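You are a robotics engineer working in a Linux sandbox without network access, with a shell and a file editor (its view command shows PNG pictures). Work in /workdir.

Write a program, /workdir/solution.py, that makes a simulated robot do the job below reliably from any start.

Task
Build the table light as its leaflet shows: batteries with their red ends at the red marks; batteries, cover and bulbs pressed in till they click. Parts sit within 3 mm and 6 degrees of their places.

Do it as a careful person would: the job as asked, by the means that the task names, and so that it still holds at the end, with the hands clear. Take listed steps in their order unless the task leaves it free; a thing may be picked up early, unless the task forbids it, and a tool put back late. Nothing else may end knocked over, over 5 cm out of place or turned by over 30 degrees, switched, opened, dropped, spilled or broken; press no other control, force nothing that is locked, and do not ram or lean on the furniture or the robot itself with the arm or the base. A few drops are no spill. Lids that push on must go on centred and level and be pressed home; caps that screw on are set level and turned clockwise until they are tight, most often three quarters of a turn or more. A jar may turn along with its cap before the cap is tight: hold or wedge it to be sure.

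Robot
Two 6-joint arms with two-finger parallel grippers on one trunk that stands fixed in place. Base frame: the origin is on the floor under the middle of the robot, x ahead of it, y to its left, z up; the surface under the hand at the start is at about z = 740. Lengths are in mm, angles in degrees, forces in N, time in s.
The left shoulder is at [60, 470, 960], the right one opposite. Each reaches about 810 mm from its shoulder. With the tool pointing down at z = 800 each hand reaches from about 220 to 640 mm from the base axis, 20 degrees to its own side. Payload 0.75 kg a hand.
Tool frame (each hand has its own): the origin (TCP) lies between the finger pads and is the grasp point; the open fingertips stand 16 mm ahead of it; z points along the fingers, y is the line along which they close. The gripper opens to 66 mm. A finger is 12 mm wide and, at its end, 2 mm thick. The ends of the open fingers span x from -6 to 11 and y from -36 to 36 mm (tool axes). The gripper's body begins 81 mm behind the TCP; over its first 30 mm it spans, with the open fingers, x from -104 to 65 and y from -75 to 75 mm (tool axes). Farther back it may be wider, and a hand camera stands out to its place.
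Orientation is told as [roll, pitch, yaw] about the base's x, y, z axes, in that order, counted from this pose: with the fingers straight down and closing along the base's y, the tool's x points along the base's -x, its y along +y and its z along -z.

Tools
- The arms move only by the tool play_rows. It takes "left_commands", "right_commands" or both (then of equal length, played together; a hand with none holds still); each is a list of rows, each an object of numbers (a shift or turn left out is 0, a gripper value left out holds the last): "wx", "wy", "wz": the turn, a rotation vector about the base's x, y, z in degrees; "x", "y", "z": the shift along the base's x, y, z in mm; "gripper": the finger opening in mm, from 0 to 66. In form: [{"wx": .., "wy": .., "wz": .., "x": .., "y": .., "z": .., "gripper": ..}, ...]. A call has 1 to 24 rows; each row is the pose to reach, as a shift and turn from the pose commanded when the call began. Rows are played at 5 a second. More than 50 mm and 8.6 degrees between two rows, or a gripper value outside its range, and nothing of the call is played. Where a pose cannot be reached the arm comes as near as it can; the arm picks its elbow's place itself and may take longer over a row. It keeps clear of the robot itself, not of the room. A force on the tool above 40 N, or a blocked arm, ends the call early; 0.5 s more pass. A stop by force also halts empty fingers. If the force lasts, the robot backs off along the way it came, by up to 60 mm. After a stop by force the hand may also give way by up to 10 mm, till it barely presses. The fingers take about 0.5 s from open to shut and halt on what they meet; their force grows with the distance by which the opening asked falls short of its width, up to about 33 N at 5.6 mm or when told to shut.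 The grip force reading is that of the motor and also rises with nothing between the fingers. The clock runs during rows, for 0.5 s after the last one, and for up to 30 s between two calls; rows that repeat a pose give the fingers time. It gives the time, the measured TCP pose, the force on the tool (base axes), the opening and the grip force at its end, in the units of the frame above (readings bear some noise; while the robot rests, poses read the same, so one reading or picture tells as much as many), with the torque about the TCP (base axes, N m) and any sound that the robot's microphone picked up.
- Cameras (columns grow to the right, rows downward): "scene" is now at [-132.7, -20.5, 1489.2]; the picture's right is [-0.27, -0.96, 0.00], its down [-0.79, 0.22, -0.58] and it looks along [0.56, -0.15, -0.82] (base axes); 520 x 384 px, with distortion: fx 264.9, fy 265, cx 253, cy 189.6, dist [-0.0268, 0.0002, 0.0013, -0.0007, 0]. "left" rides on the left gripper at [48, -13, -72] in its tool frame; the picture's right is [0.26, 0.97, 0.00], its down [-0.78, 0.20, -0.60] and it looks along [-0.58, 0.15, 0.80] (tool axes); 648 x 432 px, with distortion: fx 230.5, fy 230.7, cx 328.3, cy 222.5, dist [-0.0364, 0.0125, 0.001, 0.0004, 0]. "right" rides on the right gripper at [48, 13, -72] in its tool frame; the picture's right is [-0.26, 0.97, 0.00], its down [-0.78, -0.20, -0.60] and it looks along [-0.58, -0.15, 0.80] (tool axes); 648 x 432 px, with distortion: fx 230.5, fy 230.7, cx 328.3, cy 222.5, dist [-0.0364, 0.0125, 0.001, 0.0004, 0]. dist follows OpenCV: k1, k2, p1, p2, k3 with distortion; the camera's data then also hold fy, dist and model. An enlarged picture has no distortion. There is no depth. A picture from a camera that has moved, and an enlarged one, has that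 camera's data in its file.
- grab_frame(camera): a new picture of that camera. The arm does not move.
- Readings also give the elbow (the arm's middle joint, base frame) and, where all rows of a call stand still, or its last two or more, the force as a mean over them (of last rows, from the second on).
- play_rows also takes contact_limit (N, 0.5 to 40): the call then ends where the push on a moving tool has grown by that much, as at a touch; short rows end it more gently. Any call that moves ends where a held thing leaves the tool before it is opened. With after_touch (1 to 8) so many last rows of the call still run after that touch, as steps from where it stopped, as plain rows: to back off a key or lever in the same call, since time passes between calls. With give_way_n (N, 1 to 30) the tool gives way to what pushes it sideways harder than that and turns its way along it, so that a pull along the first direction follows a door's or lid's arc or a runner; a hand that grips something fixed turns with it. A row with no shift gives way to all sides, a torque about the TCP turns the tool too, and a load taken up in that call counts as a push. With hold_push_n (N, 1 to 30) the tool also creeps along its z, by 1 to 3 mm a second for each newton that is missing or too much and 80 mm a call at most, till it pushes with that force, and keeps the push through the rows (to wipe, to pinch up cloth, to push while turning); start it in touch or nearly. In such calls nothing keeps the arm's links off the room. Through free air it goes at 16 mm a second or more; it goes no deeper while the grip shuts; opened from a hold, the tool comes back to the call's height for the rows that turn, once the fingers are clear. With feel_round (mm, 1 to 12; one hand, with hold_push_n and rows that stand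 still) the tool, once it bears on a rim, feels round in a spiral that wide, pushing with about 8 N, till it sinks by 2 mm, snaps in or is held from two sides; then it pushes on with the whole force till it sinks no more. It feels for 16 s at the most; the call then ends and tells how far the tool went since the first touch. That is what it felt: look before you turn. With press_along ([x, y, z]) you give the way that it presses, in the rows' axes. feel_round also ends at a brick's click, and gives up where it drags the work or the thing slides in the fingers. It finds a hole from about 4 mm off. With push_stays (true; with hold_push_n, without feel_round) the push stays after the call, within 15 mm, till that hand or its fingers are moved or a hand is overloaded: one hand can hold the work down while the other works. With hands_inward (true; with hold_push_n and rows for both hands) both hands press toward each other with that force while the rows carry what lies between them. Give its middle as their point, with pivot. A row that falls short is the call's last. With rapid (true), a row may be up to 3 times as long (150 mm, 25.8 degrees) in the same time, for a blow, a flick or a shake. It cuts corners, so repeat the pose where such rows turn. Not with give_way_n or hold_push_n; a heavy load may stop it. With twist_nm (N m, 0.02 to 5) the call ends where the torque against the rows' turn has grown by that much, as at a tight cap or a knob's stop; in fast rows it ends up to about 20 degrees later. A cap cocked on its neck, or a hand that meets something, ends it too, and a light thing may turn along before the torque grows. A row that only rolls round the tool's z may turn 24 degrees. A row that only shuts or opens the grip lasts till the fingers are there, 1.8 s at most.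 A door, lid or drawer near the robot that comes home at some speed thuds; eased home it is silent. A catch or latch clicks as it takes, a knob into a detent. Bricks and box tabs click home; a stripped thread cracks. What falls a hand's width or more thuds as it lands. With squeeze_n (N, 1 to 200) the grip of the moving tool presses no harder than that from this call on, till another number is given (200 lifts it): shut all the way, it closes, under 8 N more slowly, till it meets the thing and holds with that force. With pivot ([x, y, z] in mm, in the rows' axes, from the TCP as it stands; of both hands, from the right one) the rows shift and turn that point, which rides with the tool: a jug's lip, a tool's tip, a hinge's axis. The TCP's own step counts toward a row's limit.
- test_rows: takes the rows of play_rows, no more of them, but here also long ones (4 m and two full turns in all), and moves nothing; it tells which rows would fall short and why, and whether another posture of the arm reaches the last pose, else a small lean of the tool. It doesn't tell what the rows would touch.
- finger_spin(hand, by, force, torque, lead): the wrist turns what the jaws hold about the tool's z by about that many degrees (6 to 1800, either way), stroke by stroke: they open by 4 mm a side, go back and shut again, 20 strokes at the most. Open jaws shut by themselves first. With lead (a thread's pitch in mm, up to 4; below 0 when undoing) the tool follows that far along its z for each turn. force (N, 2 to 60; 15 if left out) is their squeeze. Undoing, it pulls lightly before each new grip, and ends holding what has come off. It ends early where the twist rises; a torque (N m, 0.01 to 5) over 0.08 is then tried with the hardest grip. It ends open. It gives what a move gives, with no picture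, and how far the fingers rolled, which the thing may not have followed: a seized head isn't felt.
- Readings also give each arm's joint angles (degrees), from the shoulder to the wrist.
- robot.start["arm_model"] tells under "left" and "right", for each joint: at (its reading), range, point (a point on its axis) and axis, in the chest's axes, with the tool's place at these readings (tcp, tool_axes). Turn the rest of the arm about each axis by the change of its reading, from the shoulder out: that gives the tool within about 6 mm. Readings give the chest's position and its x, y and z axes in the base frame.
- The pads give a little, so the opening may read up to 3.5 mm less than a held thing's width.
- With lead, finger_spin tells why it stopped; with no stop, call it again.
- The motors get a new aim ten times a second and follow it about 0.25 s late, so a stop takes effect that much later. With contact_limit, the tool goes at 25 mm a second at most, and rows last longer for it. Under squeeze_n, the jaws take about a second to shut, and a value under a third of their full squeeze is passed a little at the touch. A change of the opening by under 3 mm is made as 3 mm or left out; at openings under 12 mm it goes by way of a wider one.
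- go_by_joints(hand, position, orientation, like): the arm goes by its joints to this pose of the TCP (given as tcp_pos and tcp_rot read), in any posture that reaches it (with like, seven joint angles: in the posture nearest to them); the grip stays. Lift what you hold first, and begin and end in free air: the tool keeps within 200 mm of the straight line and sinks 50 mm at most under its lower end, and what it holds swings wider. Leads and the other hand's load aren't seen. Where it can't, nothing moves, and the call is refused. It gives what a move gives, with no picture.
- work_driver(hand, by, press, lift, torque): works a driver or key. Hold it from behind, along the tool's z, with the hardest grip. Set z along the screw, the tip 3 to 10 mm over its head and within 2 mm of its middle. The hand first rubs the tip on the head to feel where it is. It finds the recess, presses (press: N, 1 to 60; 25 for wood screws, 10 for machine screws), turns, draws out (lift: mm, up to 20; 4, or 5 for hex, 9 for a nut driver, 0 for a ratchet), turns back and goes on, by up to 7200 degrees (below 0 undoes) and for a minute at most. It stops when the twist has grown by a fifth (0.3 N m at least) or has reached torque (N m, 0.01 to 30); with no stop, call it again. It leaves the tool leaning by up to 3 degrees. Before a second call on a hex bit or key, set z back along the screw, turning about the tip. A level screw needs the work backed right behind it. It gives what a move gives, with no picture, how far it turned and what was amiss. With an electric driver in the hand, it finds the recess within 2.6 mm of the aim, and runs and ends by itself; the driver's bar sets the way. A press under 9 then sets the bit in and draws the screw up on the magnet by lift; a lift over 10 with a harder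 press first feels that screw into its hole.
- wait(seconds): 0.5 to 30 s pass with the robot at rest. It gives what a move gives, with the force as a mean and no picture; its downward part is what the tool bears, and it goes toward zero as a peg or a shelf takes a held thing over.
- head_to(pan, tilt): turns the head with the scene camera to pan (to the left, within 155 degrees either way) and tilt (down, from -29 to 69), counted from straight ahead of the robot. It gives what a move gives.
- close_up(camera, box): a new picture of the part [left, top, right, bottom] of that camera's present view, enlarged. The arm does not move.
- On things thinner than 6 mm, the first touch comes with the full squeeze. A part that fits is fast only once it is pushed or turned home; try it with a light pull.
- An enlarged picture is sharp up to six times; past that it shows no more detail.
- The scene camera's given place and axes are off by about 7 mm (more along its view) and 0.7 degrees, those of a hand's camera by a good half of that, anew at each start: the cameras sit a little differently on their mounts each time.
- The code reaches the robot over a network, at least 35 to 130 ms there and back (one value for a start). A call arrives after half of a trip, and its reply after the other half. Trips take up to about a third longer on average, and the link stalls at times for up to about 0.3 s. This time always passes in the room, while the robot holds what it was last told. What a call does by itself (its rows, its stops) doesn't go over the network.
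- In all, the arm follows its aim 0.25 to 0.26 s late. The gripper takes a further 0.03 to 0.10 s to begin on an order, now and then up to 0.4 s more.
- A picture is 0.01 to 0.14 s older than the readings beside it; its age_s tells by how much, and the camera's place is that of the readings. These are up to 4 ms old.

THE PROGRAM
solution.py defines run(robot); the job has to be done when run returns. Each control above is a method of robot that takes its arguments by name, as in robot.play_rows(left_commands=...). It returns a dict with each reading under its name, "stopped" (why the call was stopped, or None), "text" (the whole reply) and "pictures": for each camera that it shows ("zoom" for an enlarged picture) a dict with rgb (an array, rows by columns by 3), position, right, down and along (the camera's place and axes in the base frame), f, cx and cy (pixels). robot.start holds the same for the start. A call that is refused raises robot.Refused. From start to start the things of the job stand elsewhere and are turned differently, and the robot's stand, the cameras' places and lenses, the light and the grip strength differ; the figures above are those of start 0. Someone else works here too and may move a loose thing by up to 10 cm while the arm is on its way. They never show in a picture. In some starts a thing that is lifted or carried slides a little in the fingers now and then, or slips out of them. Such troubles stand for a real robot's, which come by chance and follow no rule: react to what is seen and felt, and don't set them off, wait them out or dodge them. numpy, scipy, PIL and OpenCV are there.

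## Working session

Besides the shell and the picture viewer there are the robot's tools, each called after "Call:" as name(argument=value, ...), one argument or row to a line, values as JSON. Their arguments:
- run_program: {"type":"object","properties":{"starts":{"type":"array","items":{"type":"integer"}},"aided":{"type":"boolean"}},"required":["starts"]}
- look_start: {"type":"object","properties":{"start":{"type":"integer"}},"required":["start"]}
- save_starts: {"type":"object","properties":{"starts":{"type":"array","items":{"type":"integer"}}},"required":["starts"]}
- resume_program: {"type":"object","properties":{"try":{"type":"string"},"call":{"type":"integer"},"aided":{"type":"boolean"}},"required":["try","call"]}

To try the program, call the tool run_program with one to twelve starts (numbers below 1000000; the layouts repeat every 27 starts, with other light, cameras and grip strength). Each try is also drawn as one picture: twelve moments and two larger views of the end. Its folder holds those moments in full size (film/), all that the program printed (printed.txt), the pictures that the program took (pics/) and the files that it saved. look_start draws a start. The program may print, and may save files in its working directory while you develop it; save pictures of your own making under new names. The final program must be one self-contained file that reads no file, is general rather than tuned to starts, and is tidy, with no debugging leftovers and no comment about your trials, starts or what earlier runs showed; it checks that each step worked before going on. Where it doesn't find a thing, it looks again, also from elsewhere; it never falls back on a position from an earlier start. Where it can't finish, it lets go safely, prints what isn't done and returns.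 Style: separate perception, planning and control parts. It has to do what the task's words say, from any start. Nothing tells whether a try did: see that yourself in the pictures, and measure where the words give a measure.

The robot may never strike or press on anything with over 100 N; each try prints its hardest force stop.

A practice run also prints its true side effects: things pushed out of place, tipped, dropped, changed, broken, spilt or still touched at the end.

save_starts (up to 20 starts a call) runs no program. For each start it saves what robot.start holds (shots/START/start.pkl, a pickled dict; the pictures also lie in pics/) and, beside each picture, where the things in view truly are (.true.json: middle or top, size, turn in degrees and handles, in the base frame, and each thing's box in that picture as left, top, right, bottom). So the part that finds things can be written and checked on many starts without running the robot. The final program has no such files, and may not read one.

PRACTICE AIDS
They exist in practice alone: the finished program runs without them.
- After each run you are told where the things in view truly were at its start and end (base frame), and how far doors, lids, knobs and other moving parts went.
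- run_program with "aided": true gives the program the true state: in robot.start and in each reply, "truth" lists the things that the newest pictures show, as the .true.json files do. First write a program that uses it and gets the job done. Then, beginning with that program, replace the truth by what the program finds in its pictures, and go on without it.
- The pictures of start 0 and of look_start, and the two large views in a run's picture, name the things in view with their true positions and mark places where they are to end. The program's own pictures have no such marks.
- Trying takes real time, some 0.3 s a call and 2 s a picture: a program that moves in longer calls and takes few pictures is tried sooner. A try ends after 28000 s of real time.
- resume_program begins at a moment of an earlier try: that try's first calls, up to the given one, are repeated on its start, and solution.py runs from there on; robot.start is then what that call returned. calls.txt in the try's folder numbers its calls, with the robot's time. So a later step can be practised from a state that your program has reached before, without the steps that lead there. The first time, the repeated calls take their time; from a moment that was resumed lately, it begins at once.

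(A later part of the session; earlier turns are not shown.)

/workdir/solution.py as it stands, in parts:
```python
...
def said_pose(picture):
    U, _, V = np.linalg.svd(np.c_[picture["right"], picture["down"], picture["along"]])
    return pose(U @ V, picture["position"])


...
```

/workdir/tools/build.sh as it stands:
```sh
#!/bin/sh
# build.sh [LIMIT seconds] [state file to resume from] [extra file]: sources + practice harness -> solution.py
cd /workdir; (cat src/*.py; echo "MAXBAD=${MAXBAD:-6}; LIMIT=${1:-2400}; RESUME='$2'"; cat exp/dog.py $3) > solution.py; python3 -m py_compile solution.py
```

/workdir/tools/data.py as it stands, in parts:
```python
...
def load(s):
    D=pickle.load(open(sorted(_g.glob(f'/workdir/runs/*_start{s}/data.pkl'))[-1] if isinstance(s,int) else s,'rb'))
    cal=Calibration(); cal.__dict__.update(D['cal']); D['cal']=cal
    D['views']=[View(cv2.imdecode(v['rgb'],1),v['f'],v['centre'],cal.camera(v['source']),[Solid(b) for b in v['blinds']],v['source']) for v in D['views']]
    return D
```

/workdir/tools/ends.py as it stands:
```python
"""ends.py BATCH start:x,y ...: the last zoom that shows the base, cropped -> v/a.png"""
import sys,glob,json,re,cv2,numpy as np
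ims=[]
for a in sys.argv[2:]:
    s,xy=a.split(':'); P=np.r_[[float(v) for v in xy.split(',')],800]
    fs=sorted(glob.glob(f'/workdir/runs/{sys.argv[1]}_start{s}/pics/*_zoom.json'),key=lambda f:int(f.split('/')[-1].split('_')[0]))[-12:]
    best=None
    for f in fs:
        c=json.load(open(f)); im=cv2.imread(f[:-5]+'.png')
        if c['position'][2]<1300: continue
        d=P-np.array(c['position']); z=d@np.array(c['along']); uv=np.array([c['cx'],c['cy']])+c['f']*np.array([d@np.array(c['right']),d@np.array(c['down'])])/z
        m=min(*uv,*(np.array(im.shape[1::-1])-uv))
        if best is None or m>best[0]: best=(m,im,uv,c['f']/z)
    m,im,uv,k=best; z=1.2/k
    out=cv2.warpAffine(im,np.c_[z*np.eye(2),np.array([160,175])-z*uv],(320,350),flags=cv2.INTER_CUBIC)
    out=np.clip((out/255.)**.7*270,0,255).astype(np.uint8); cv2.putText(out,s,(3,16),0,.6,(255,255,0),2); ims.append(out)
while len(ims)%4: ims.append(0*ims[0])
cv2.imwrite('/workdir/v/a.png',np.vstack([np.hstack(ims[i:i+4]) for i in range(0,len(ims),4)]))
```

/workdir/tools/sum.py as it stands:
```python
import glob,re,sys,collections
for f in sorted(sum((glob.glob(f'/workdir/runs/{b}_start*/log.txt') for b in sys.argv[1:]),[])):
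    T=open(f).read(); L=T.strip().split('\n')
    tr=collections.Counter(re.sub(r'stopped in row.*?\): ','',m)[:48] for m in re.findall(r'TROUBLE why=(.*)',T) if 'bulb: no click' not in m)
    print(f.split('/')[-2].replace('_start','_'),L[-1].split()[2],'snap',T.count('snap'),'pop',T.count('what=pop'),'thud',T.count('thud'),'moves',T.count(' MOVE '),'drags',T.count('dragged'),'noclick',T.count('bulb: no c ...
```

View /workdir/v/a.png

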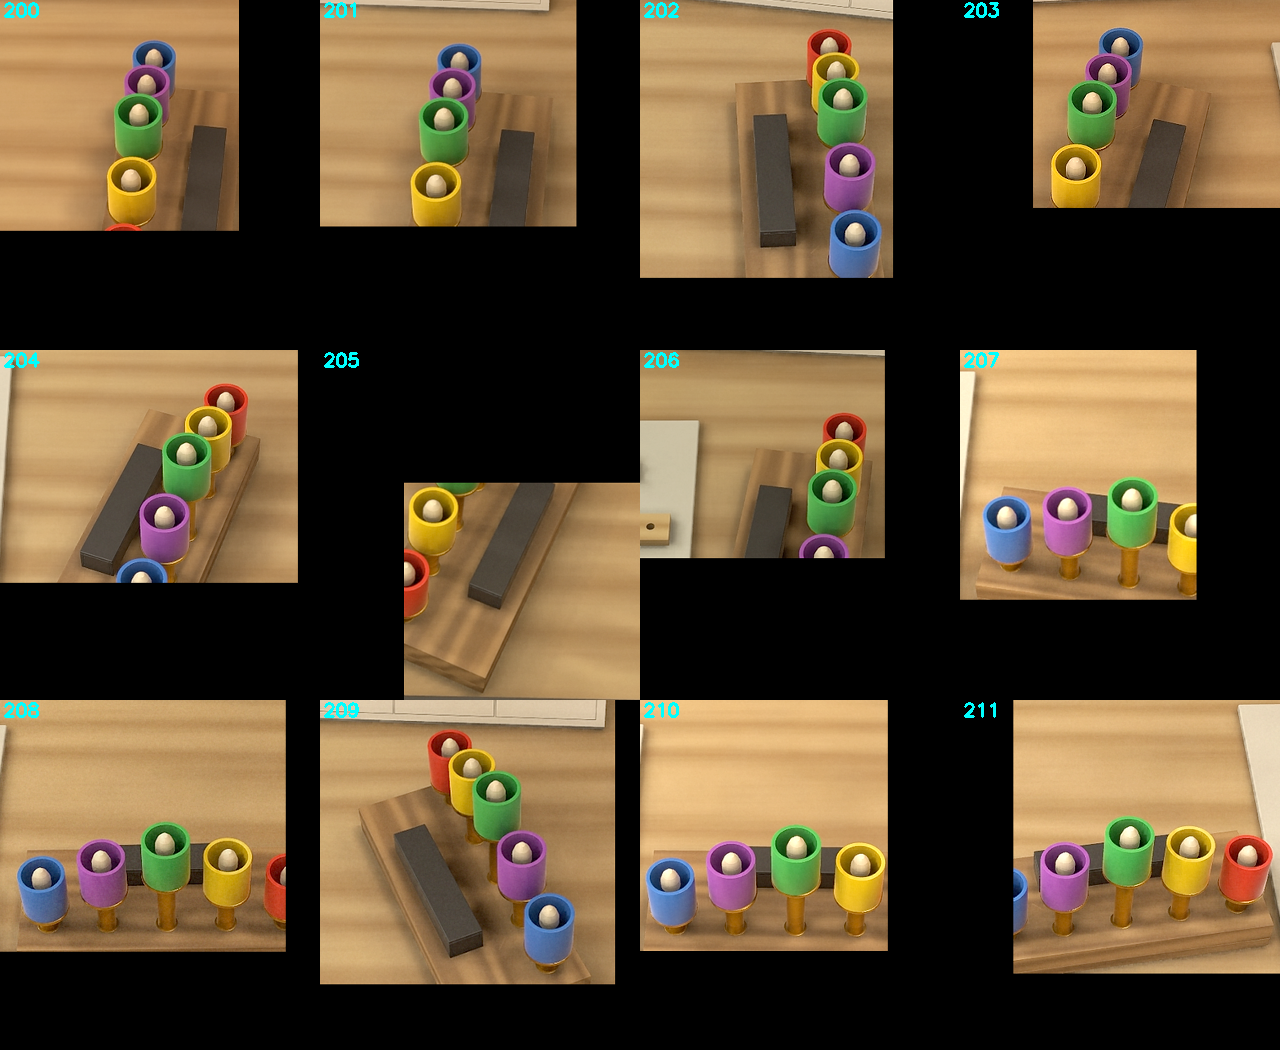

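```bash
cd /workdir; cat > tools/bats.py <<'E'
"""bats.py BATCH start:x,y,yaw ...: the holder with both batteries in, base +x to the right -> v/a.png"""
import sys,glob,json,cv2,numpy as np
ims=[]
for a in sys.argv[2:]:
    s,xy=a.split(':'); x,y,yaw=[float(v) for v in xy.split(',')]; t=np.radians(yaw); R=np.array([[np.cos(t),-np.sin(t)],[np.sin(t),np.cos(t)]])
    u,v=np.meshgrid(np.arange(-90,90,.5),np.arange(15,-70,-.5)); P=np.dstack([np.dstack([u,v])@R.T+[x,y],0*u+782])
    fs=sorted(glob.glob(f'/workdir/runs/{sys.argv[1]}_start{s}/pics/*_zoom.json'),key=lambda f:int(f.split('/')[-1].split('_')[0]))
    best=(-1,None)
    for f in fs[:170]:
        c=json.load(open(f))
        if c['position'][2]<1300 or c['f']<1000: continue
        im=cv2.imread(f[:-5]+'.png'); d=P-c['position']; z=d@c['along']
        out=cv2.remap(im,(c['cx']+c['f']*(d@c['right'])/z).astype('f'),(c['cy']+c['f']*(d@c['down'])/z).astype('f'),cv2.INTER_CUBIC)
        o=out.astype(int); n=((o[...,0]>o[...,2]+12)&(o[...,0]>o[...,1])).sum()
        if n>best[0]: best=(n,out)
    out=np.clip((best[1]/255.)**.7*270,0,255).astype(np.uint8); cv2.putText(out,s,(3,16),0,.6,(255,255,0),2); ims.append(out)
while len(ims)%4: ims.append(0*ims[0])
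cv2.imwrite('/workdir/v/a.png',np.vstack([np.hstack(ims[i:i+4]) for i in range(0,len(ims),4)]))
E
python3 tools/bats.py 042 200:410,-17,-7 201:407,-3,-6 202:457,-11,-175 203:388,-64,-17 204:410,31,161 205:360,-63,-25 206:387,-9,172 207:428,-19,81 208:432,22,91 209:464,25,-157 210:432,-13,89 211:455,-80,99; MAXBAD=25 tools/build.sh 4800; tail -c 300 solution.py | head -3; grep -n "^MAXBAD" solution.py
```

```text
mute',False)
    b.scout.marks=[]; b.bench.__dict__.setdefault('outskirts',0); b.bench.__dict__.setdefault('backdrop',np.zeros((0,3)))
    b.planner.approaches=approaches(b.steps)
3536:MAXBAD=25; LIMIT=4800; RESUME=''
```

View /workdir/v/a.png

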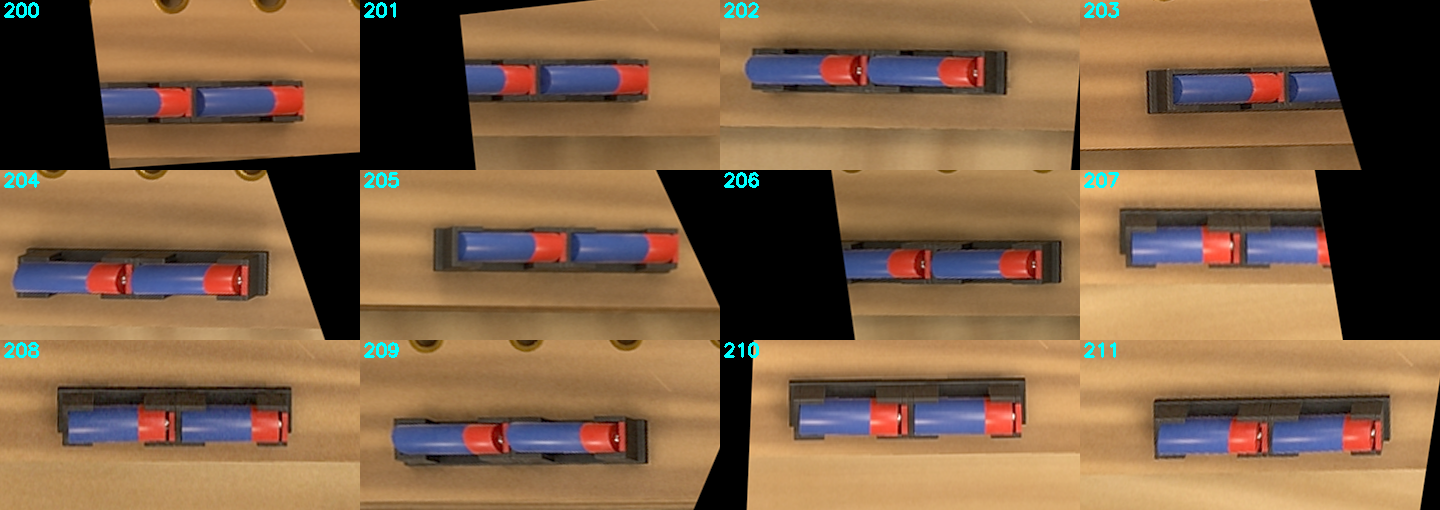

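Call:
run_program(
  starts=[210,200,212,213,214,215,216,217,218,219,220,221],
  aided=true,
)

```text
start 210: the program ran to its end; ended at 1146 s after 828 calls; force stops 0; side effects: light cover on the floor; picture: runs/043_start210/film.png
truly, at the start (base frame, mm): table light base middle [512.0, -31.0, 761.0], turned 23.0 degrees; short stem middle [390.0, 260.0, 779.0], turned 90.0 degrees; red shade middle [600.0, -289.0, 768.0], turned -179.0 degrees; medium stem middle [321.0, 253.0, 780.0], turned 96.0 degrees; yellow shade middle [359.0, -410.0, 768.0], turned -74.0 degrees; tall stem middle [661.0, 244.0, 798.0], turned 43.0 degrees; green shade middle [658.0, -304.0, 768.0], turned -130.0 degrees; medium stem middle [585.0, 327.0, 788.0], turned 174.0 degrees; purple shade middle [671.0, -237.0, 768.0], turned -108.0 degrees; short stem middle [641.0, 150.0, 778.0], turned 93.0 degrees; blue shade middle [418.0, -385.0, 768.0], turned -167.0 degrees; push-in bulb middle [338.0, 190.0, 755.0], turned -112.0 degrees; push-in bulb middle [375.0, 121.0, 747.0], turned 3.0 degrees; push-in bulb middle [493.0, 284.0, 755.0], turned 21.0 degrees; push-in bulb middle [348.0, 356.0, 755.0], turned 167.0 degrees; battery middle [582.0, 142.0, 755.0], turned 9.0 degrees
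truly, at the end (base frame, mm): table light base middle [432.0, -18.0, 761.0], turned 89.0 degrees; short stem middle [390.0, 261.0, 779.0], turned 90.0 degrees; red shade middle [600.0, -289.0, 768.0], turned -179.0 degrees; medium stem middle [321.0, 253.0, 780.0], turned 96.0 degrees; yellow shade middle [359.0, -410.0, 768.0], turned -74.0 degrees; tall stem middle [661.0, 244.0, 798.0], turned 43.0 degrees; green shade middle [658.0, -304.0, 768.0], turned -130.0 degrees; medium stem middle [585.0, 327.0, 788.0], turned 174.0 degrees; purple shade middle [671.0, -237.0, 768.0], turned -108.0 degrees; short stem middle [641.0, 150.0, 778.0], turned 93.0 degrees; blue shade middle [418.0, -385.0, 768.0], turned -167.0 degrees; push-in bulb middle [423.0, 330.0, 774.0], turned -25.0 degrees; push-in bulb middle [375.0, 121.0, 747.0], turned 3.0 degrees; push-in bulb middle [494.0, 284.0, 755.0], turned 21.0 degrees; push-in bulb middle [349.0, 357.0, 755.0], turned 167.0 degrees; battery middle [459.0, 10.0, 780.0], turned 88.0 degrees
the fingers met something on the way down
cover: it slipped out of the fingers
the grip missed
cover: not found where it was
no way is found to bring a cover to its place
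no way is found to bring a cover to its place
no way is found to bring a cover to its place
Stopped: too many attempts
Not done: cover, stem, stem, stem, stem, stem, bulb, bulb, bulb, bulb, bulb, red shade, yellow shade, green shade, purple shade, blue shade

start 200: the program ran to its end; ended at 1194 s after 931 calls; force stops 1, the hardest at 47 N; side effects: none; picture: runs/043_start200/film.png
truly, at the start (base frame, mm): table light base middle [500.0, 18.0, 761.0], turned 32.0 degrees; short stem middle [285.0, 306.0, 758.0], turned 98.0 degrees; red shade middle [330.0, -246.0, 768.0], turned -26.0 degrees; medium stem middle [453.0, 317.0, 788.0], turned 3.0 degrees; yellow shade middle [604.0, -160.0, 768.0], turned 46.0 degrees; tall stem middle [288.0, 376.0, 798.0], turned -35.0 degrees; green shade middle [319.0, -328.0, 768.0], turned -125.0 degrees; medium stem middle [340.0, 238.0, 789.0], turned 90.0 degrees; purple shade middle [315.0, -165.0, 768.0], turned -143.0 degrees; short stem middle [405.0, 191.0, 778.0], turned 73.0 degrees; blue shade middle [418.0, -335.0, 768.0], turned -12.0 degrees; push-in bulb middle [460.0, 468.0, 747.0], turned -76.0 degrees; push-in bulb middle [304.0, 123.0, 747.0], turned -90.0 degrees; push-in bulb middle [613.0, 393.0, 755.0], turned 40.0 degrees; push-in bulb middle [303.0, 427.0, 755.0], turned -112.0 degrees; push-in bulb middle [550.0, 309.0, 755.0], turned -53.0 degrees
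truly, at the end (base frame, mm): table light base middle [412.0, -16.0, 761.0], turned -5.0 degrees; short stem middle [514.0, 3.0, 782.0], turned -38.0 degrees; red shade middle [315.0, 19.0, 817.0], turned 44.0 degrees; medium stem middle [365.0, 15.0, 792.0], turned 124.0 degrees; yellow shade middle [365.0, 15.0, 837.0], turned 25.0 degrees; tall stem middle [414.0, 12.0, 802.0], turned 85.0 degrees; green shade middle [414.0, 11.0, 857.0], turned 125.0 degrees; medium stem middle [464.0, 7.0, 792.0], turned -179.0 degrees; purple shade middle [465.0, 7.0, 837.0], turned 62.0 degrees; short stem middle [315.0, 19.0, 782.0], turned 100.0 degrees; blue shade middle [514.0, 3.0, 817.0], turned -163.0 degrees; push-in bulb middle [514.0, 3.0, 824.0], turned -164.0 degrees; push-in bulb middle [464.0, 7.0, 844.0], turned -167.0 degrees; push-in bulb middle [414.0, 12.0, 864.0], turned 66.0 degrees; push-in bulb middle [365.0, 15.0, 844.0], turned -133.0 degrees; push-in bulb middle [315.0, 19.0, 824.0], turned 75.0 degrees
bulb: no click here, so it is tried elsewhere
bulb: no click here, so it is tried elsewhere
bulb: no click here, so it is tried elsewhere
bulb: no click here, so it is tried elsewhere
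bulb: no click here, so it is tried elsewhere
the left arm stopped: stopped in row 2 (left hand): the force on the tool passed its limit at 47 N (the readings are from after the stop); the commanded pose is now the measured one
The light is built.

start 212: the program ran to its end; ended at 1502 s after 1128 calls; force stops 0; side effects: none; picture: runs/043_start212/film.png
truly, at the start (base frame, mm): table light base middle [466.0, -57.0, 761.0], turned -9.0 degrees; short stem middle [506.0, 304.0, 778.0], turned -93.0 degrees; red shade middle [655.0, -290.0, 768.0], turned 100.0 degrees; medium stem middle [455.0, 246.0, 789.0], turned 90.0 degrees; yellow shade middle [551.0, -409.0, 768.0], turned -68.0 degrees; tall stem middle [342.0, 313.0, 798.0], turned -127.0 degrees; green shade middle [621.0, -400.0, 768.0], turned -31.0 degrees; medium stem middle [620.0, 91.0, 788.0], turned 95.0 degrees; purple shade middle [396.0, -328.0, 768.0], turned 32.0 degrees; short stem middle [673.0, 303.0, 778.0], turned 20.0 degrees; blue shade middle [327.0, -397.0, 764.0], turned 159.0 degrees; push-in bulb middle [478.0, 90.0, 755.0], turned 177.0 degrees; push-in bulb middle [502.0, 251.0, 755.0], turned -134.0 degrees; push-in bulb middle [560.0, 220.0, 755.0], turned -162.0 degrees; push-in bulb middle [423.0, 69.0, 747.0], turned -102.0 degrees; push-in bulb middle [575.0, 278.0, 755.0], turned -153.0 degrees
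truly, at the end (base frame, mm): table light base middle [443.0, -26.0, 761.0], turned -11.0 degrees; short stem middle [351.0, 21.0, 782.0], turned -83.0 degrees; red shade middle [351.0, 20.0, 817.0], turned 78.0 degrees; medium stem middle [400.0, 11.0, 792.0], turned -161.0 degrees; yellow shade middle [401.0, 12.0, 837.0], turned -119.0 degrees; tall stem middle [449.0, 1.0, 802.0], turned -16.0 degrees; green shade middle [449.0, 0.0, 857.0], turned -41.0 degrees; medium stem middle [498.0, -9.0, 792.0], turned 85.0 degrees; purple shade middle [498.0, -10.0, 837.0], turned -100.0 degrees; short stem middle [547.0, -19.0, 782.0], turned 21.0 degrees; blue shade middle [546.0, -20.0, 817.0], turned 64.0 degrees; push-in bulb middle [351.0, 21.0, 824.0], turned -179.0 degrees; push-in bulb middle [498.0, -9.0, 844.0], turned 63.0 degrees; push-in bulb middle [449.0, 1.0, 864.0], turned 89.0 degrees; push-in bulb middle [400.0, 11.0, 844.0], turned 143.0 degrees; push-in bulb middle [547.0, -19.0, 824.0], turned 83.0 degrees
the fingers met something on the way down
bulb: no click here, so it is tried elsewhere
bulb: no click here, so it is tried elsewhere
bulb: no click here, so it is tried elsewhere
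the fingers met something on the way down
the fingers met something on the way down
bulb: no click here, so it is tried elsewhere
bulb: no click here, so it is tried elsewhere
bulb: no click here, so it is tried elsewhere
the fingers met something on the way down
The light is built.

start 213: the program ran to its end; ended at 1695 s after 1316 calls; force stops 0; side effects: none; picture: runs/043_start213/film.png
truly, at the start (base frame, mm): table light base middle [599.0, -105.0, 761.0], turned -92.0 degrees; short stem middle [468.0, 24.0, 770.0], turned -70.0 degrees; red shade middle [453.0, -433.0, 768.0], turned -178.0 degrees; medium stem middle [504.0, 218.0, 788.0], turned 19.0 degrees; yellow shade middle [650.0, -282.0, 768.0], turned 122.0 degrees; tall stem middle [346.0, 224.0, 798.0], turned 15.0 degrees; green shade middle [383.0, -313.0, 768.0], turned -11.0 degrees; medium stem middle [652.0, 275.0, 788.0], turned 74.0 degrees; purple shade middle [496.0, -497.0, 768.0], turned 122.0 degrees; short stem middle [546.0, 294.0, 758.0], turned 163.0 degrees; blue shade middle [414.0, -489.0, 768.0], turned 109.0 degrees; push-in bulb middle [427.0, -2.0, 747.0], turned 106.0 degrees; push-in bulb middle [354.0, 95.0, 755.0], turned 62.0 degrees; push-in bulb middle [561.0, 110.0, 755.0], turned -42.0 degrees; push-in bulb middle [661.0, 191.0, 755.0], turned -49.0 degrees; push-in bulb middle [341.0, 169.0, 755.0], turned -169.0 degrees
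truly, at the end (base frame, mm): table light base middle [449.0, -95.0, 761.0], turned -177.0 degrees; short stem middle [550.0, -119.0, 782.0], turned -109.0 degrees; red shade middle [551.0, -119.0, 817.0], turned -59.0 degrees; medium stem middle [500.0, -121.0, 792.0], turned 69.0 degrees; yellow shade middle [501.0, -121.0, 837.0], turned 114.0 degrees; tall stem middle [450.0, -124.0, 802.0], turned -101.0 degrees; green shade middle [451.0, -123.0, 857.0], turned 90.0 degrees; medium stem middle [400.0, -125.0, 792.0], turned 14.0 degrees; purple shade middle [401.0, -125.0, 837.0], turned -128.0 degrees; short stem middle [350.0, -128.0, 782.0], turned 120.0 degrees; blue shade middle [350.0, -128.0, 817.0], turned -141.0 degrees; push-in bulb middle [350.0, -128.0, 824.0], turned -156.0 degrees; push-in bulb middle [400.0, -125.0, 844.0], turned -118.0 degrees; push-in bulb middle [450.0, -124.0, 864.0], turned 169.0 degrees; push-in bulb middle [500.0, -121.0, 844.0], turned -33.0 degrees; push-in bulb middle [550.0, -119.0, 824.0], turned 131.0 degrees
the fingers met something on the way down
the fingers met something on the way down
stem: not found where it was
stem: not found where it was
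base: not found where it was
base: not found where it was
base: not found where it was
bulb: no click here, so it is tried elsewhere
bulb: no click here, so it is tried elsewhere
bulb: no click here, so it is tried elsewhere
bulb: no click here, so it is tried elsewhere
bulb: no click here, so it is tried elsewhere
stem: not found where it was
bulb: it gave way under the fingers
the fingers met something on the way down
The light is built.

start 214: the program ran to its end; ended at 1249 s after 880 calls; force stops 0; side effects: none; picture: runs/043_start214/film.png
truly, at the start (base frame, mm): table light base middle [404.0, -116.0, 761.0], turned -21.0 degrees; short stem middle [502.0, 152.0, 778.0], turned -130.0 degrees; red shade middle [411.0, -367.0, 768.0], turned 40.0 degrees; medium stem middle [221.0, 151.0, 780.0], turned -163.0 degrees; yellow shade middle [563.0, -277.0, 768.0], turned -158.0 degrees; tall stem middle [222.0, 298.0, 790.0], turned 107.0 degrees; green shade middle [456.0, -479.0, 768.0], turned 159.0 degrees; medium stem middle [442.0, 159.0, 765.0], turned -93.0 degrees; purple shade middle [389.0, -296.0, 768.0], turned -174.0 degrees; short stem middle [358.0, 22.0, 758.0], turned -46.0 degrees; blue shade middle [240.0, -352.0, 764.0], turned 4.0 degrees; push-in bulb middle [417.0, 257.0, 755.0], turned -96.0 degrees; push-in bulb middle [571.0, 145.0, 755.0], turned -165.0 degrees; push-in bulb middle [259.0, 220.0, 755.0], turned 8.0 degrees; push-in bulb middle [249.0, 93.0, 755.0], turned 142.0 degrees; push-in bulb middle [311.0, 274.0, 755.0], turned -117.0 degrees
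truly, at the end (base frame, mm): table light base middle [383.0, -98.0, 761.0], turned -22.0 degrees; short stem middle [301.0, -35.0, 782.0], turned -117.0 degrees; red shade middle [302.0, -35.0, 817.0], turned -120.0 degrees; medium stem middle [348.0, -54.0, 792.0], turned -42.0 degrees; yellow shade middle [348.0, -54.0, 837.0], turned 152.0 degrees; tall stem middle [394.0, -73.0, 802.0], turned -143.0 degrees; green shade middle [394.0, -73.0, 857.0], turned 28.0 degrees; medium stem middle [440.0, -92.0, 792.0], turned 171.0 degrees; purple shade middle [440.0, -92.0, 837.0], turned 26.0 degrees; short stem middle [486.0, -111.0, 782.0], turned 115.0 degrees; blue shade middle [487.0, -110.0, 817.0], turned -46.0 degrees; push-in bulb middle [486.0, -111.0, 824.0], turned 99.0 degrees; push-in bulb middle [348.0, -54.0, 844.0], turned 77.0 degrees; push-in bulb middle [394.0, -73.0, 864.0], turned 180.0 degrees; push-in bulb middle [440.0, -92.0, 844.0], turned -101.0 degrees; push-in bulb middle [301.0, -35.0, 824.0], turned 99.0 degrees
stem: not found where it was
bulb: no click here, so it is tried elsewhere
The light is built.

start 215: the program ran to its end; ended at 1145 s after 844 calls; force stops 0; side effects: none; picture: runs/043_start215/film.png
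truly, at the start (base frame, mm): table light base middle [465.0, 9.0, 761.0], turned -24.0 degrees; short stem middle [286.0, 198.0, 778.0], turned -57.0 degrees; red shade middle [633.0, -162.0, 768.0], turned -172.0 degrees; medium stem middle [639.0, 329.0, 780.0], turned -178.0 degrees; yellow shade middle [430.0, -376.0, 765.0], turned 176.0 degrees; tall stem middle [275.0, 387.0, 790.0], turned 156.0 degrees; green shade middle [487.0, -272.0, 768.0], turned -11.0 degrees; medium stem middle [633.0, 179.0, 780.0], turned -58.0 degrees; purple shade middle [551.0, -137.0, 768.0], turned -35.0 degrees; short stem middle [618.0, 409.0, 778.0], turned 46.0 degrees; blue shade middle [306.0, -127.0, 765.0], turned 99.0 degrees; push-in bulb middle [600.0, 229.0, 755.0], turned 137.0 degrees; push-in bulb middle [495.0, 126.0, 747.0], turned -114.0 degrees; push-in bulb middle [438.0, 432.0, 755.0], turned -161.0 degrees; push-in bulb middle [448.0, 213.0, 755.0], turned 159.0 degrees; battery middle [537.0, 321.0, 755.0], turned 12.0 degrees
truly, at the end (base frame, mm): table light base middle [432.0, -16.0, 761.0], turned -13.0 degrees; short stem middle [535.0, -11.0, 782.0], turned 52.0 degrees; red shade middle [341.0, 32.0, 817.0], turned 179.0 degrees; medium stem middle [487.0, 0.0, 792.0], turned 172.0 degrees; yellow shade middle [389.0, 21.0, 837.0], turned -83.0 degrees; tall stem middle [438.0, 11.0, 802.0], turned -104.0 degrees; green shade middle [438.0, 11.0, 857.0], turned 79.0 degrees; medium stem middle [389.0, 22.0, 792.0], turned -47.0 degrees; purple shade middle [487.0, 0.0, 837.0], turned -95.0 degrees; short stem middle [341.0, 33.0, 782.0], turned -23.0 degrees; blue shade middle [535.0, -10.0, 817.0], turned 11.0 degrees; push-in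 bulb middle [535.0, -11.0, 824.0], turned 87.0 degrees; push-in bulb middle [389.0, 22.0, 844.0], turned -128.0 degrees; push-in bulb middle [438.0, 11.0, 864.0], turned 69.0 degrees; push-in bulb middle [487.0, 0.0, 844.0], turned 65.0 degrees; battery middle [398.0, -36.0, 781.0], turned -11.0 degrees
bulb: no click here, so it is tried elsewhere
the fingers met something on the way down
The light is built.

start 216: the program ran to its end; ended at 1474 s after 1159 calls; force stops 0; side effects: none; picture: runs/043_start216/film.png
truly, at the start (base frame, mm): table light base middle [515.0, -184.0, 761.0], turned 163.0 degrees; short stem middle [573.0, 138.0, 778.0], turned -135.0 degrees; red shade middle [573.0, -448.0, 768.0], turned 146.0 degrees; medium stem middle [536.0, 241.0, 780.0], turned -28.0 degrees; yellow shade middle [269.0, -344.0, 764.0], turned -172.0 degrees; tall stem middle [299.0, 175.0, 798.0], turned -161.0 degrees; green shade middle [580.0, -513.0, 768.0], turned 27.0 degrees; medium stem middle [443.0, 136.0, 788.0], turned -179.0 degrees; purple shade middle [565.0, -354.0, 768.0], turned 156.0 degrees; short stem middle [637.0, -15.0, 770.0], turned 16.0 degrees; blue shade middle [496.0, -558.0, 768.0], turned 27.0 degrees; push-in bulb middle [588.0, 189.0, 755.0], turned -18.0 degrees; push-in bulb middle [383.0, -26.0, 747.0], turned 74.0 degrees; push-in bulb middle [519.0, 188.0, 755.0], turned -89.0 degrees; push-in bulb middle [516.0, 27.0, 755.0], turned 174.0 degrees; push-in bulb middle [277.0, 107.0, 751.0], turned -163.0 degrees
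truly, at the end (base frame, mm): table light base middle [368.0, -187.0, 761.0], turned 176.0 degrees; short stem middle [267.0, -209.0, 782.0], turned 87.0 degrees; red shade middle [465.0, -221.0, 817.0], turned 7.0 degrees; medium stem middle [316.0, -212.0, 792.0], turned -16.0 degrees; yellow shade middle [416.0, -218.0, 837.0], turned -172.0 degrees; tall stem middle [366.0, -215.0, 802.0], turned -60.0 degrees; green shade middle [366.0, -216.0, 857.0], turned 6.0 degrees; medium stem middle [416.0, -219.0, 792.0], turned 92.0 degrees; purple shade middle [316.0, -212.0, 837.0], turned 117.0 degrees; short stem middle [466.0, -221.0, 782.0], turned 97.0 degrees; blue shade middle [267.0, -208.0, 817.0], turned -73.0 degrees; push-in bulb middle [267.0, -209.0, 824.0], turned 64.0 degrees; push-in bulb middle [316.0, -212.0, 844.0], turned 124.0 degrees; push-in bulb middle [366.0, -215.0, 864.0], turned 78.0 degrees; push-in bulb middle [416.0, -219.0, 844.0], turned -43.0 degrees; push-in bulb middle [466.0, -221.0, 824.0], turned -55.0 degrees
base: not found where it was
battery: not found where it was
the fingers met something on the way down
bulb: no click here, so it is tried elsewhere
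bulb: no click here, so it is tried elsewhere
bulb: no click here, so it is tried elsewhere
the fingers met something on the way down
bulb: no click here, so it is tried elsewhere
The light is built.

start 217: the program ran to its end; ended at 1261 s after 888 calls; force stops 0; side effects: none; picture: runs/043_start217/film.png
truly, at the start (base frame, mm): table light base middle [369.0, -32.0, 761.0], turned 170.0 degrees; short stem middle [234.0, 139.0, 758.0], turned 85.0 degrees; red shade middle [228.0, -379.0, 764.0], turned 170.0 degrees; medium stem middle [553.0, 124.0, 788.0], turned 159.0 degrees; yellow shade middle [402.0, -321.0, 768.0], turned -98.0 degrees; tall stem middle [290.0, 282.0, 799.0], turned 90.0 degrees; green shade middle [577.0, -215.0, 765.0], turned 61.0 degrees; medium stem middle [223.0, 316.0, 780.0], turned 175.0 degrees; purple shade middle [219.0, -276.0, 764.0], turned 59.0 degrees; short stem middle [481.0, 192.0, 778.0], turned 17.0 degrees; blue shade middle [406.0, -394.0, 768.0], turned -90.0 degrees; push-in bulb middle [336.0, 327.0, 755.0], turned 93.0 degrees; push-in bulb middle [454.0, 65.0, 747.0], turned -68.0 degrees; push-in bulb middle [246.0, 65.0, 747.0], turned 174.0 degrees; push-in bulb middle [361.0, 94.0, 755.0], turned -122.0 degrees; push-in bulb middle [496.0, 355.0, 747.0], turned 17.0 degrees
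truly, at the end (base frame, mm): table light base middle [368.0, -32.0, 761.0], turned 171.0 degrees; short stem middle [463.0, -76.0, 782.0], turned 3.0 degrees; red shade middle [463.0, -75.0, 817.0], turned 120.0 degrees; medium stem middle [413.0, -68.0, 792.0], turned 149.0 degrees; yellow shade middle [414.0, -68.0, 837.0], turned -17.0 degrees; tall stem middle [364.0, -60.0, 802.0], turned -150.0 degrees; green shade middle [364.0, -59.0, 857.0], turned 19.0 degrees; medium stem middle [315.0, -51.0, 792.0], turned -45.0 degrees; purple shade middle [315.0, -52.0, 837.0], turned -131.0 degrees; short stem middle [265.0, -43.0, 782.0], turned -3.0 degrees; blue shade middle [265.0, -44.0, 817.0], turned 0.0 degrees; push-in bulb middle [265.0, -43.0, 824.0], turned 52.0 degrees; push-in bulb middle [413.0, -68.0, 844.0], turned -85.0 degrees; push-in bulb middle [364.0, -60.0, 864.0], turned 148.0 degrees; push-in bulb middle [315.0, -51.0, 844.0], turned 133.0 degrees; battery middle [345.0, 0.0, 780.0], turned 171.0 degrees
bulb: no click here, so it is tried elsewhere
bulb: no click here, so it is tried elsewhere
bulb: no click here, so it is tried elsewhere
bulb: it cannot be put there as it sits in the fingers
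The light is built.

start 218: the program ran to its end; ended at 1117 s after 838 calls; force stops 0; side effects: none; picture: runs/043_start218/film.png
truly, at the start (base frame, mm): table light base middle [496.0, 20.0, 761.0], turned -147.0 degrees; short stem middle [472.0, 450.0, 770.0], turned -6.0 degrees; red shade middle [553.0, -248.0, 768.0], turned -17.0 degrees; medium stem middle [439.0, 371.0, 788.0], turned 84.0 degrees; yellow shade middle [264.0, -335.0, 766.0], turned 139.0 degrees; tall stem middle [295.0, 401.0, 798.0], turned 172.0 degrees; green shade middle [538.0, -323.0, 768.0], turned -81.0 degrees; medium stem middle [570.0, 329.0, 788.0], turned 110.0 degrees; purple shade middle [408.0, -367.0, 768.0], turned -172.0 degrees; short stem middle [533.0, 196.0, 778.0], turned 139.0 degrees; blue shade middle [301.0, -231.0, 768.0], turned 43.0 degrees; push-in bulb middle [523.0, 306.0, 755.0], turned 5.0 degrees; push-in bulb middle [271.0, 242.0, 747.0], turned -177.0 degrees; push-in bulb middle [253.0, 292.0, 747.0], turned -146.0 degrees; push-in bulb middle [300.0, 322.0, 755.0], turned 116.0 degrees; push-in bulb middle [418.0, 174.0, 747.0], turned 168.0 degrees
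truly, at the end (base frame, mm): table light base middle [425.0, 10.0, 761.0], turned -166.0 degrees; red shade middle [529.0, 8.0, 817.0], turned 53.0 degrees; medium stem middle [480.0, -5.0, 792.0], turned -26.0 degrees; yellow shade middle [480.0, -5.0, 837.0], turned -160.0 degrees; tall stem middle [432.0, -17.0, 802.0], turned 73.0 degrees; green shade middle [432.0, -17.0, 857.0], turned 9.0 degrees; medium stem middle [384.0, -30.0, 792.0], turned 71.0 degrees; purple shade middle [384.0, -30.0, 837.0], turned -59.0 degrees; short stem middle [335.0, -42.0, 782.0], turned 89.0 degrees; blue shade middle [336.0, -42.0, 817.0], turned 122.0 degrees; push-in bulb middle [529.0, 8.0, 824.0], turned 80.0 degrees; push-in bulb middle [384.0, -30.0, 844.0], turned 176.0 degrees; push-in bulb middle [432.0, -17.0, 864.0], turned -155.0 degrees; push-in bulb middle [480.0, -5.0, 844.0], turned 106.0 degrees; push-in bulb middle [335.0, -42.0, 824.0], turned 177.0 degrees; battery middle [446.0, 43.0, 780.0], turned -165.0 degrees
bulb: no click here, so it is tried elsewhere
yellow shade: it cannot be put there as it sits in the fingers
The light is built.

start 219: the program ran to its end; ended at 438 s after 453 calls; force stops 0; side effects: none; picture: runs/043_start219/film.png
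truly, at the start (base frame, mm): table light base middle [558.0, 10.0, 761.0], turned -179.0 degrees; short stem middle [571.0, 351.0, 778.0], turned 93.0 degrees; red shade middle [398.0, -278.0, 768.0], turned -132.0 degrees; medium stem middle [328.0, 446.0, 780.0], turned 69.0 degrees; yellow shade middle [651.0, -137.0, 768.0], turned 14.0 degrees; tall stem middle [325.0, 321.0, 790.0], turned 150.0 degrees; green shade middle [465.0, -274.0, 768.0], turned -100.0 degrees; medium stem middle [409.0, 215.0, 789.0], turned 92.0 degrees; purple shade middle [526.0, -114.0, 768.0], turned 21.0 degrees; short stem middle [420.0, 152.0, 758.0], turned -14.0 degrees; blue shade middle [394.0, -142.0, 768.0], turned -32.0 degrees; push-in bulb middle [675.0, 391.0, 755.0], turned -49.0 degrees; push-in bulb middle [586.0, 227.0, 755.0], turned -77.0 degrees; push-in bulb middle [558.0, 414.0, 755.0], turned -124.0 degrees; push-in bulb middle [649.0, 336.0, 755.0], turned 153.0 degrees; push-in bulb middle [512.0, 218.0, 755.0], turned 127.0 degrees
truly, at the end (base frame, mm): table light base middle [498.0, 14.0, 761.0], turned -174.0 degrees; short stem middle [572.0, 351.0, 778.0], turned 93.0 degrees; red shade middle [398.0, -278.0, 768.0], turned -132.0 degrees; medium stem middle [328.0, 446.0, 780.0], turned 69.0 degrees; yellow shade middle [651.0, -137.0, 768.0], turned 14.0 degrees; tall stem middle [325.0, 321.0, 790.0], turned 150.0 degrees; green shade middle [465.0, -274.0, 768.0], turned -100.0 degrees; medium stem middle [409.0, 215.0, 789.0], turned 92.0 degrees; purple shade middle [526.0, -114.0, 768.0], turned 21.0 degrees; short stem middle [420.0, 152.0, 758.0], turned -15.0 degrees; blue shade middle [394.0, -142.0, 768.0], turned -32.0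 degrees; push-in bulb middle [676.0, 391.0, 755.0], turned -48.0 degrees; push-in bulb middle [586.0, 227.0, 755.0], turned -82.0 degrees; push-in bulb middle [558.0, 414.0, 755.0], turned -128.0 degrees; push-in bulb middle [650.0, 336.0, 755.0], turned 160.0 degrees; push-in bulb middle [512.0, 218.0, 755.0], turned 132.0 degrees
base: not found where it was
the fingers met something on the way down
the base cannot be found
the base cannot be found
the base cannot be found
the base cannot be found
Stopped: too many attempts
Not done: cover, stem, stem, stem, stem, stem, bulb, bulb, bulb, bulb, bulb, red shade, yellow shade, green shade, purple shade, blue shade

start 220: the program ran to its end; ended at 1293 s after 963 calls; force stops 0; side effects: none; picture: runs/043_start220/film.png
truly, at the start (base frame, mm): table light base middle [543.0, -33.0, 761.0], turned 94.0 degrees; short stem middle [303.0, 257.0, 779.0], turned 86.0 degrees; red shade middle [400.0, -403.0, 768.0], turned -147.0 degrees; medium stem middle [223.0, 309.0, 780.0], turned 89.0 degrees; yellow shade middle [519.0, -313.0, 768.0], turned -25.0 degrees; tall stem middle [420.0, 159.0, 798.0], turned 88.0 degrees; green shade middle [335.0, -424.0, 768.0], turned -60.0 degrees; medium stem middle [250.0, 195.0, 788.0], turned -122.0 degrees; purple shade middle [223.0, -244.0, 765.0], turned -175.0 degrees; short stem middle [222.0, 137.0, 770.0], turned -90.0 degrees; blue shade middle [351.0, -287.0, 768.0], turned -140.0 degrees; push-in bulb middle [518.0, 146.0, 755.0], turned -99.0 degrees; push-in bulb middle [425.0, 335.0, 755.0], turned 136.0 degrees; push-in bulb middle [560.0, 153.0, 755.0], turned 46.0 degrees; push-in bulb middle [484.0, 245.0, 755.0],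 turned -85.0 degrees; push-in bulb middle [399.0, 212.0, 755.0], turned 101.0 degrees
truly, at the end (base frame, mm): table light base middle [374.0, -33.0, 761.0], turned 138.0 degrees; short stem middle [280.0, 12.0, 782.0], turned 95.0 degrees; red shade middle [429.0, -121.0, 817.0], turned 104.0 degrees; medium stem middle [318.0, -21.0, 792.0], turned -151.0 degrees; yellow shade middle [392.0, -88.0, 837.0], turned 125.0 degrees; tall stem middle [356.0, -54.0, 802.0], turned 138.0 degrees; green shade middle [355.0, -54.0, 857.0], turned -179.0 degrees; medium stem middle [392.0, -87.0, 792.0], turned -12.0 degrees; purple shade middle [318.0, -22.0, 837.0], turned -27.0 degrees; short stem middle [430.0, -121.0, 782.0], turned 100.0 degrees; blue shade middle [280.0, 12.0, 817.0], turned 82.0 degrees; push-in bulb middle [430.0, -121.0, 824.0], turned 82.0 degrees; push-in bulb middle [356.0, -54.0, 864.0], turned 85.0 degrees; push-in bulb middle [392.0, -87.0, 844.0], turned 77.0 degrees; push-in bulb middle [280.0, 12.0, 824.0], turned 63.0 degrees; battery middle [413.0, -32.0, 780.0], turned 139.0 degrees
stem: it does not go in
bulb: no click here, so it is tried elsewhere
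bulb: no click here, so it is tried elsewhere
bulb: no click here, so it is tried elsewhere
bulb: no click here, so it is tried elsewhere
bulb: it cannot be put there as it sits in the fingers
The light is built.

start 221: the program ran to its end; ended at 1329 s after 1003 calls; force stops 0; side effects: none; picture: runs/043_start221/film.png
truly, at the start (base frame, mm): table light base middle [453.0, -20.0, 761.0], turned -23.0 degrees; short stem middle [261.0, 329.0, 778.0], turned -129.0 degrees; red shade middle [351.0, -295.0, 768.0], turned -9.0 degrees; medium stem middle [427.0, 118.0, 780.0], turned -9.0 degrees; yellow shade middle [533.0, -345.0, 768.0], turned 169.0 degrees; tall stem middle [493.0, 434.0, 754.0], turned -5.0 degrees; green shade middle [277.0, -383.0, 768.0], turned -45.0 degrees; medium stem middle [232.0, 126.0, 780.0], turned -115.0 degrees; purple shade middle [350.0, -411.0, 768.0], turned -50.0 degrees; short stem middle [499.0, 225.0, 778.0], turned 64.0 degrees; blue shade middle [561.0, -248.0, 768.0], turned 110.0 degrees; push-in bulb middle [419.0, 370.0, 755.0], turned 113.0 degrees; push-in bulb middle [540.0, 163.0, 755.0], turned -158.0 degrees; push-in bulb middle [559.0, 268.0, 755.0], turned 81.0 degrees; push-in bulb middle [253.0, 219.0, 755.0], turned 173.0 degrees; push-in bulb middle [399.0, 266.0, 755.0], turned -133.0 degrees
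truly, at the end (base frame, mm): table light base middle [386.0, -16.0, 761.0], turned -22.0 degrees; short stem middle [304.0, 48.0, 782.0], turned -129.0 degrees; red shade middle [305.0, 47.0, 817.0], turned 62.0 degrees; medium stem middle [443.0, -10.0, 792.0], turned 50.0 degrees; yellow shade middle [351.0, 28.0, 837.0], turned -131.0 degrees; tall stem middle [397.0, 10.0, 802.0], turned -149.0 degrees; green shade middle [397.0, 9.0, 857.0], turned 56.0 degrees; medium stem middle [350.0, 29.0, 792.0], turned -1.0 degrees; purple shade middle [442.0, -10.0, 837.0], turned 51.0 degrees; short stem middle [488.0, -28.0, 782.0], turned 4.0 degrees; blue shade middle [489.0, -28.0, 817.0], turned -120.0 degrees; push-in bulb middle [350.0, 29.0, 844.0], turned 103.0 degrees; push-in bulb middle [397.0, 10.0, 864.0], turned 83.0 degrees; push-in bulb middle [443.0, -10.0, 844.0], turned 69.0 degrees; push-in bulb middle [304.0, 48.0, 824.0], turned 52.0 degrees; battery middle [402.0, -52.0, 780.0], turned -22.0 degrees
the left arm stopped: stopped in row 7 (left hand): the held thing left the tool; the commanded pose is now the measured one
the left arm stopped: stopped in row 7 (left hand): the held thing left the tool; the commanded pose is now the measured one
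the left arm stopped: stopped in row 7 (left hand): the held thing left the tool; the commanded pose is now the measured one
bulb: no click here, so it is tried elsewhere
bulb: no click here, so it is tried elsewhere
The light is built.
```

```bash
cd /workdir; python3 tools/sum.py 043
```

```text
043_200 1194s snap 8 pop 0 thud 0 moves 20 drags 1 noclick 5 {'the left arm stopped: the force on the tool pass': 1}
043_210 1142s snap 2 pop 0 thud 3 moves 7 drags 1 noclick 0 {'the fingers met something on the way down': 1, 'cover: it slipped out of the fingers': 1, 'the grip missed': 1, 'cover: not found where it was': 1, 'UPSET no way is found to bring a cover to its pl': 3}
043_212 1501s snap 8 pop 0 thud 0 moves 25 drags 1 noclick 6 {'the fingers met something on the way down': 4}
043_213 1695s snap 8 pop 0 thud 1 moves 30 drags 1 noclick 5 {'the fingers met something on the way down': 3, 'stem: not found where it was': 3, 'base: not found where it was': 3, 'bulb: it gave way under the fingers': 1}
043_214 1248s snap 8 pop 0 thud 0 moves 23 drags 1 noclick 1 {'stem: not found where it was': 1}
043_215 1144s snap 8 pop 0 thud 0 moves 20 drags 1 noclick 1 {'the fingers met something on the way down': 1}
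043_216 1474s snap 8 pop 0 thud 0 moves 26 drags 1 noclick 4 {'base: not found where it was': 1, 'battery: not found where it was': 1, 'the fingers met something on the way down': 2}
043_217 1260s snap 8 pop 0 thud 0 moves 22 drags 0 noclick 3 {'bulb: it cannot be put there as it sits in the f': 1}
043_218 1117s snap 8 pop 0 thud 0 moves 20 drags 1 noclick 1 {'yellow shade: it cannot be put there as it sits ': 1}
043_219 437s snap 2 pop 0 thud 0 moves 3 drags 1 noclick 0 {'base: not found where it was': 1, 'the fingers met something on the way down': 1, 'UPSET the base cannot be found': 4}
043_220 1292s snap 8 pop 0 thud 0 moves 20 drags 1 noclick 4 {'stem: it does not go in': 1, 'bulb: it cannot be put there as it sits in the f': 1}
043_221 1328s snap 8 pop 0 thud 0 moves 26 drags 1 noclick 2 {'the left arm stopped: the held thing left the to': 3}
```

```bash
cd /workdir; ls; diff -rq src /tmp/src_042; wc -l src/*.py; df -h . | tail -1; ls runs | tail -15
```

```text
__pycache__
exp
pics
runs
shots
solution.py
src
start0
tools
v
    85 src/a_geom.py
   226 src/b_shapes.py
    84 src/c_things.py
   143 src/d_arm.py
   242 src/e_track.py
   125 src/f_calib.py
    99 src/g_eyes.py
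   147 src/h_paint.py
   327 src/i_find.py
   103 src/i_gauge.py
   156 src/i_world.py
   134 src/j_room.py
   508 src/k_plan.py
   220 src/m_control.py
   332 src/n_scout.py
   416 src/o_carry.py
   188 src/p_build.py
  3535 total
/dev/vda        252G   42G   40G  52% /
042_start209
042_start210
042_start211
043_start200
043_start210
043_start212
043_start213
043_start214
043_start215
043_start216
043_start217
043_start218
043_start219
043_start220
043_start221
```

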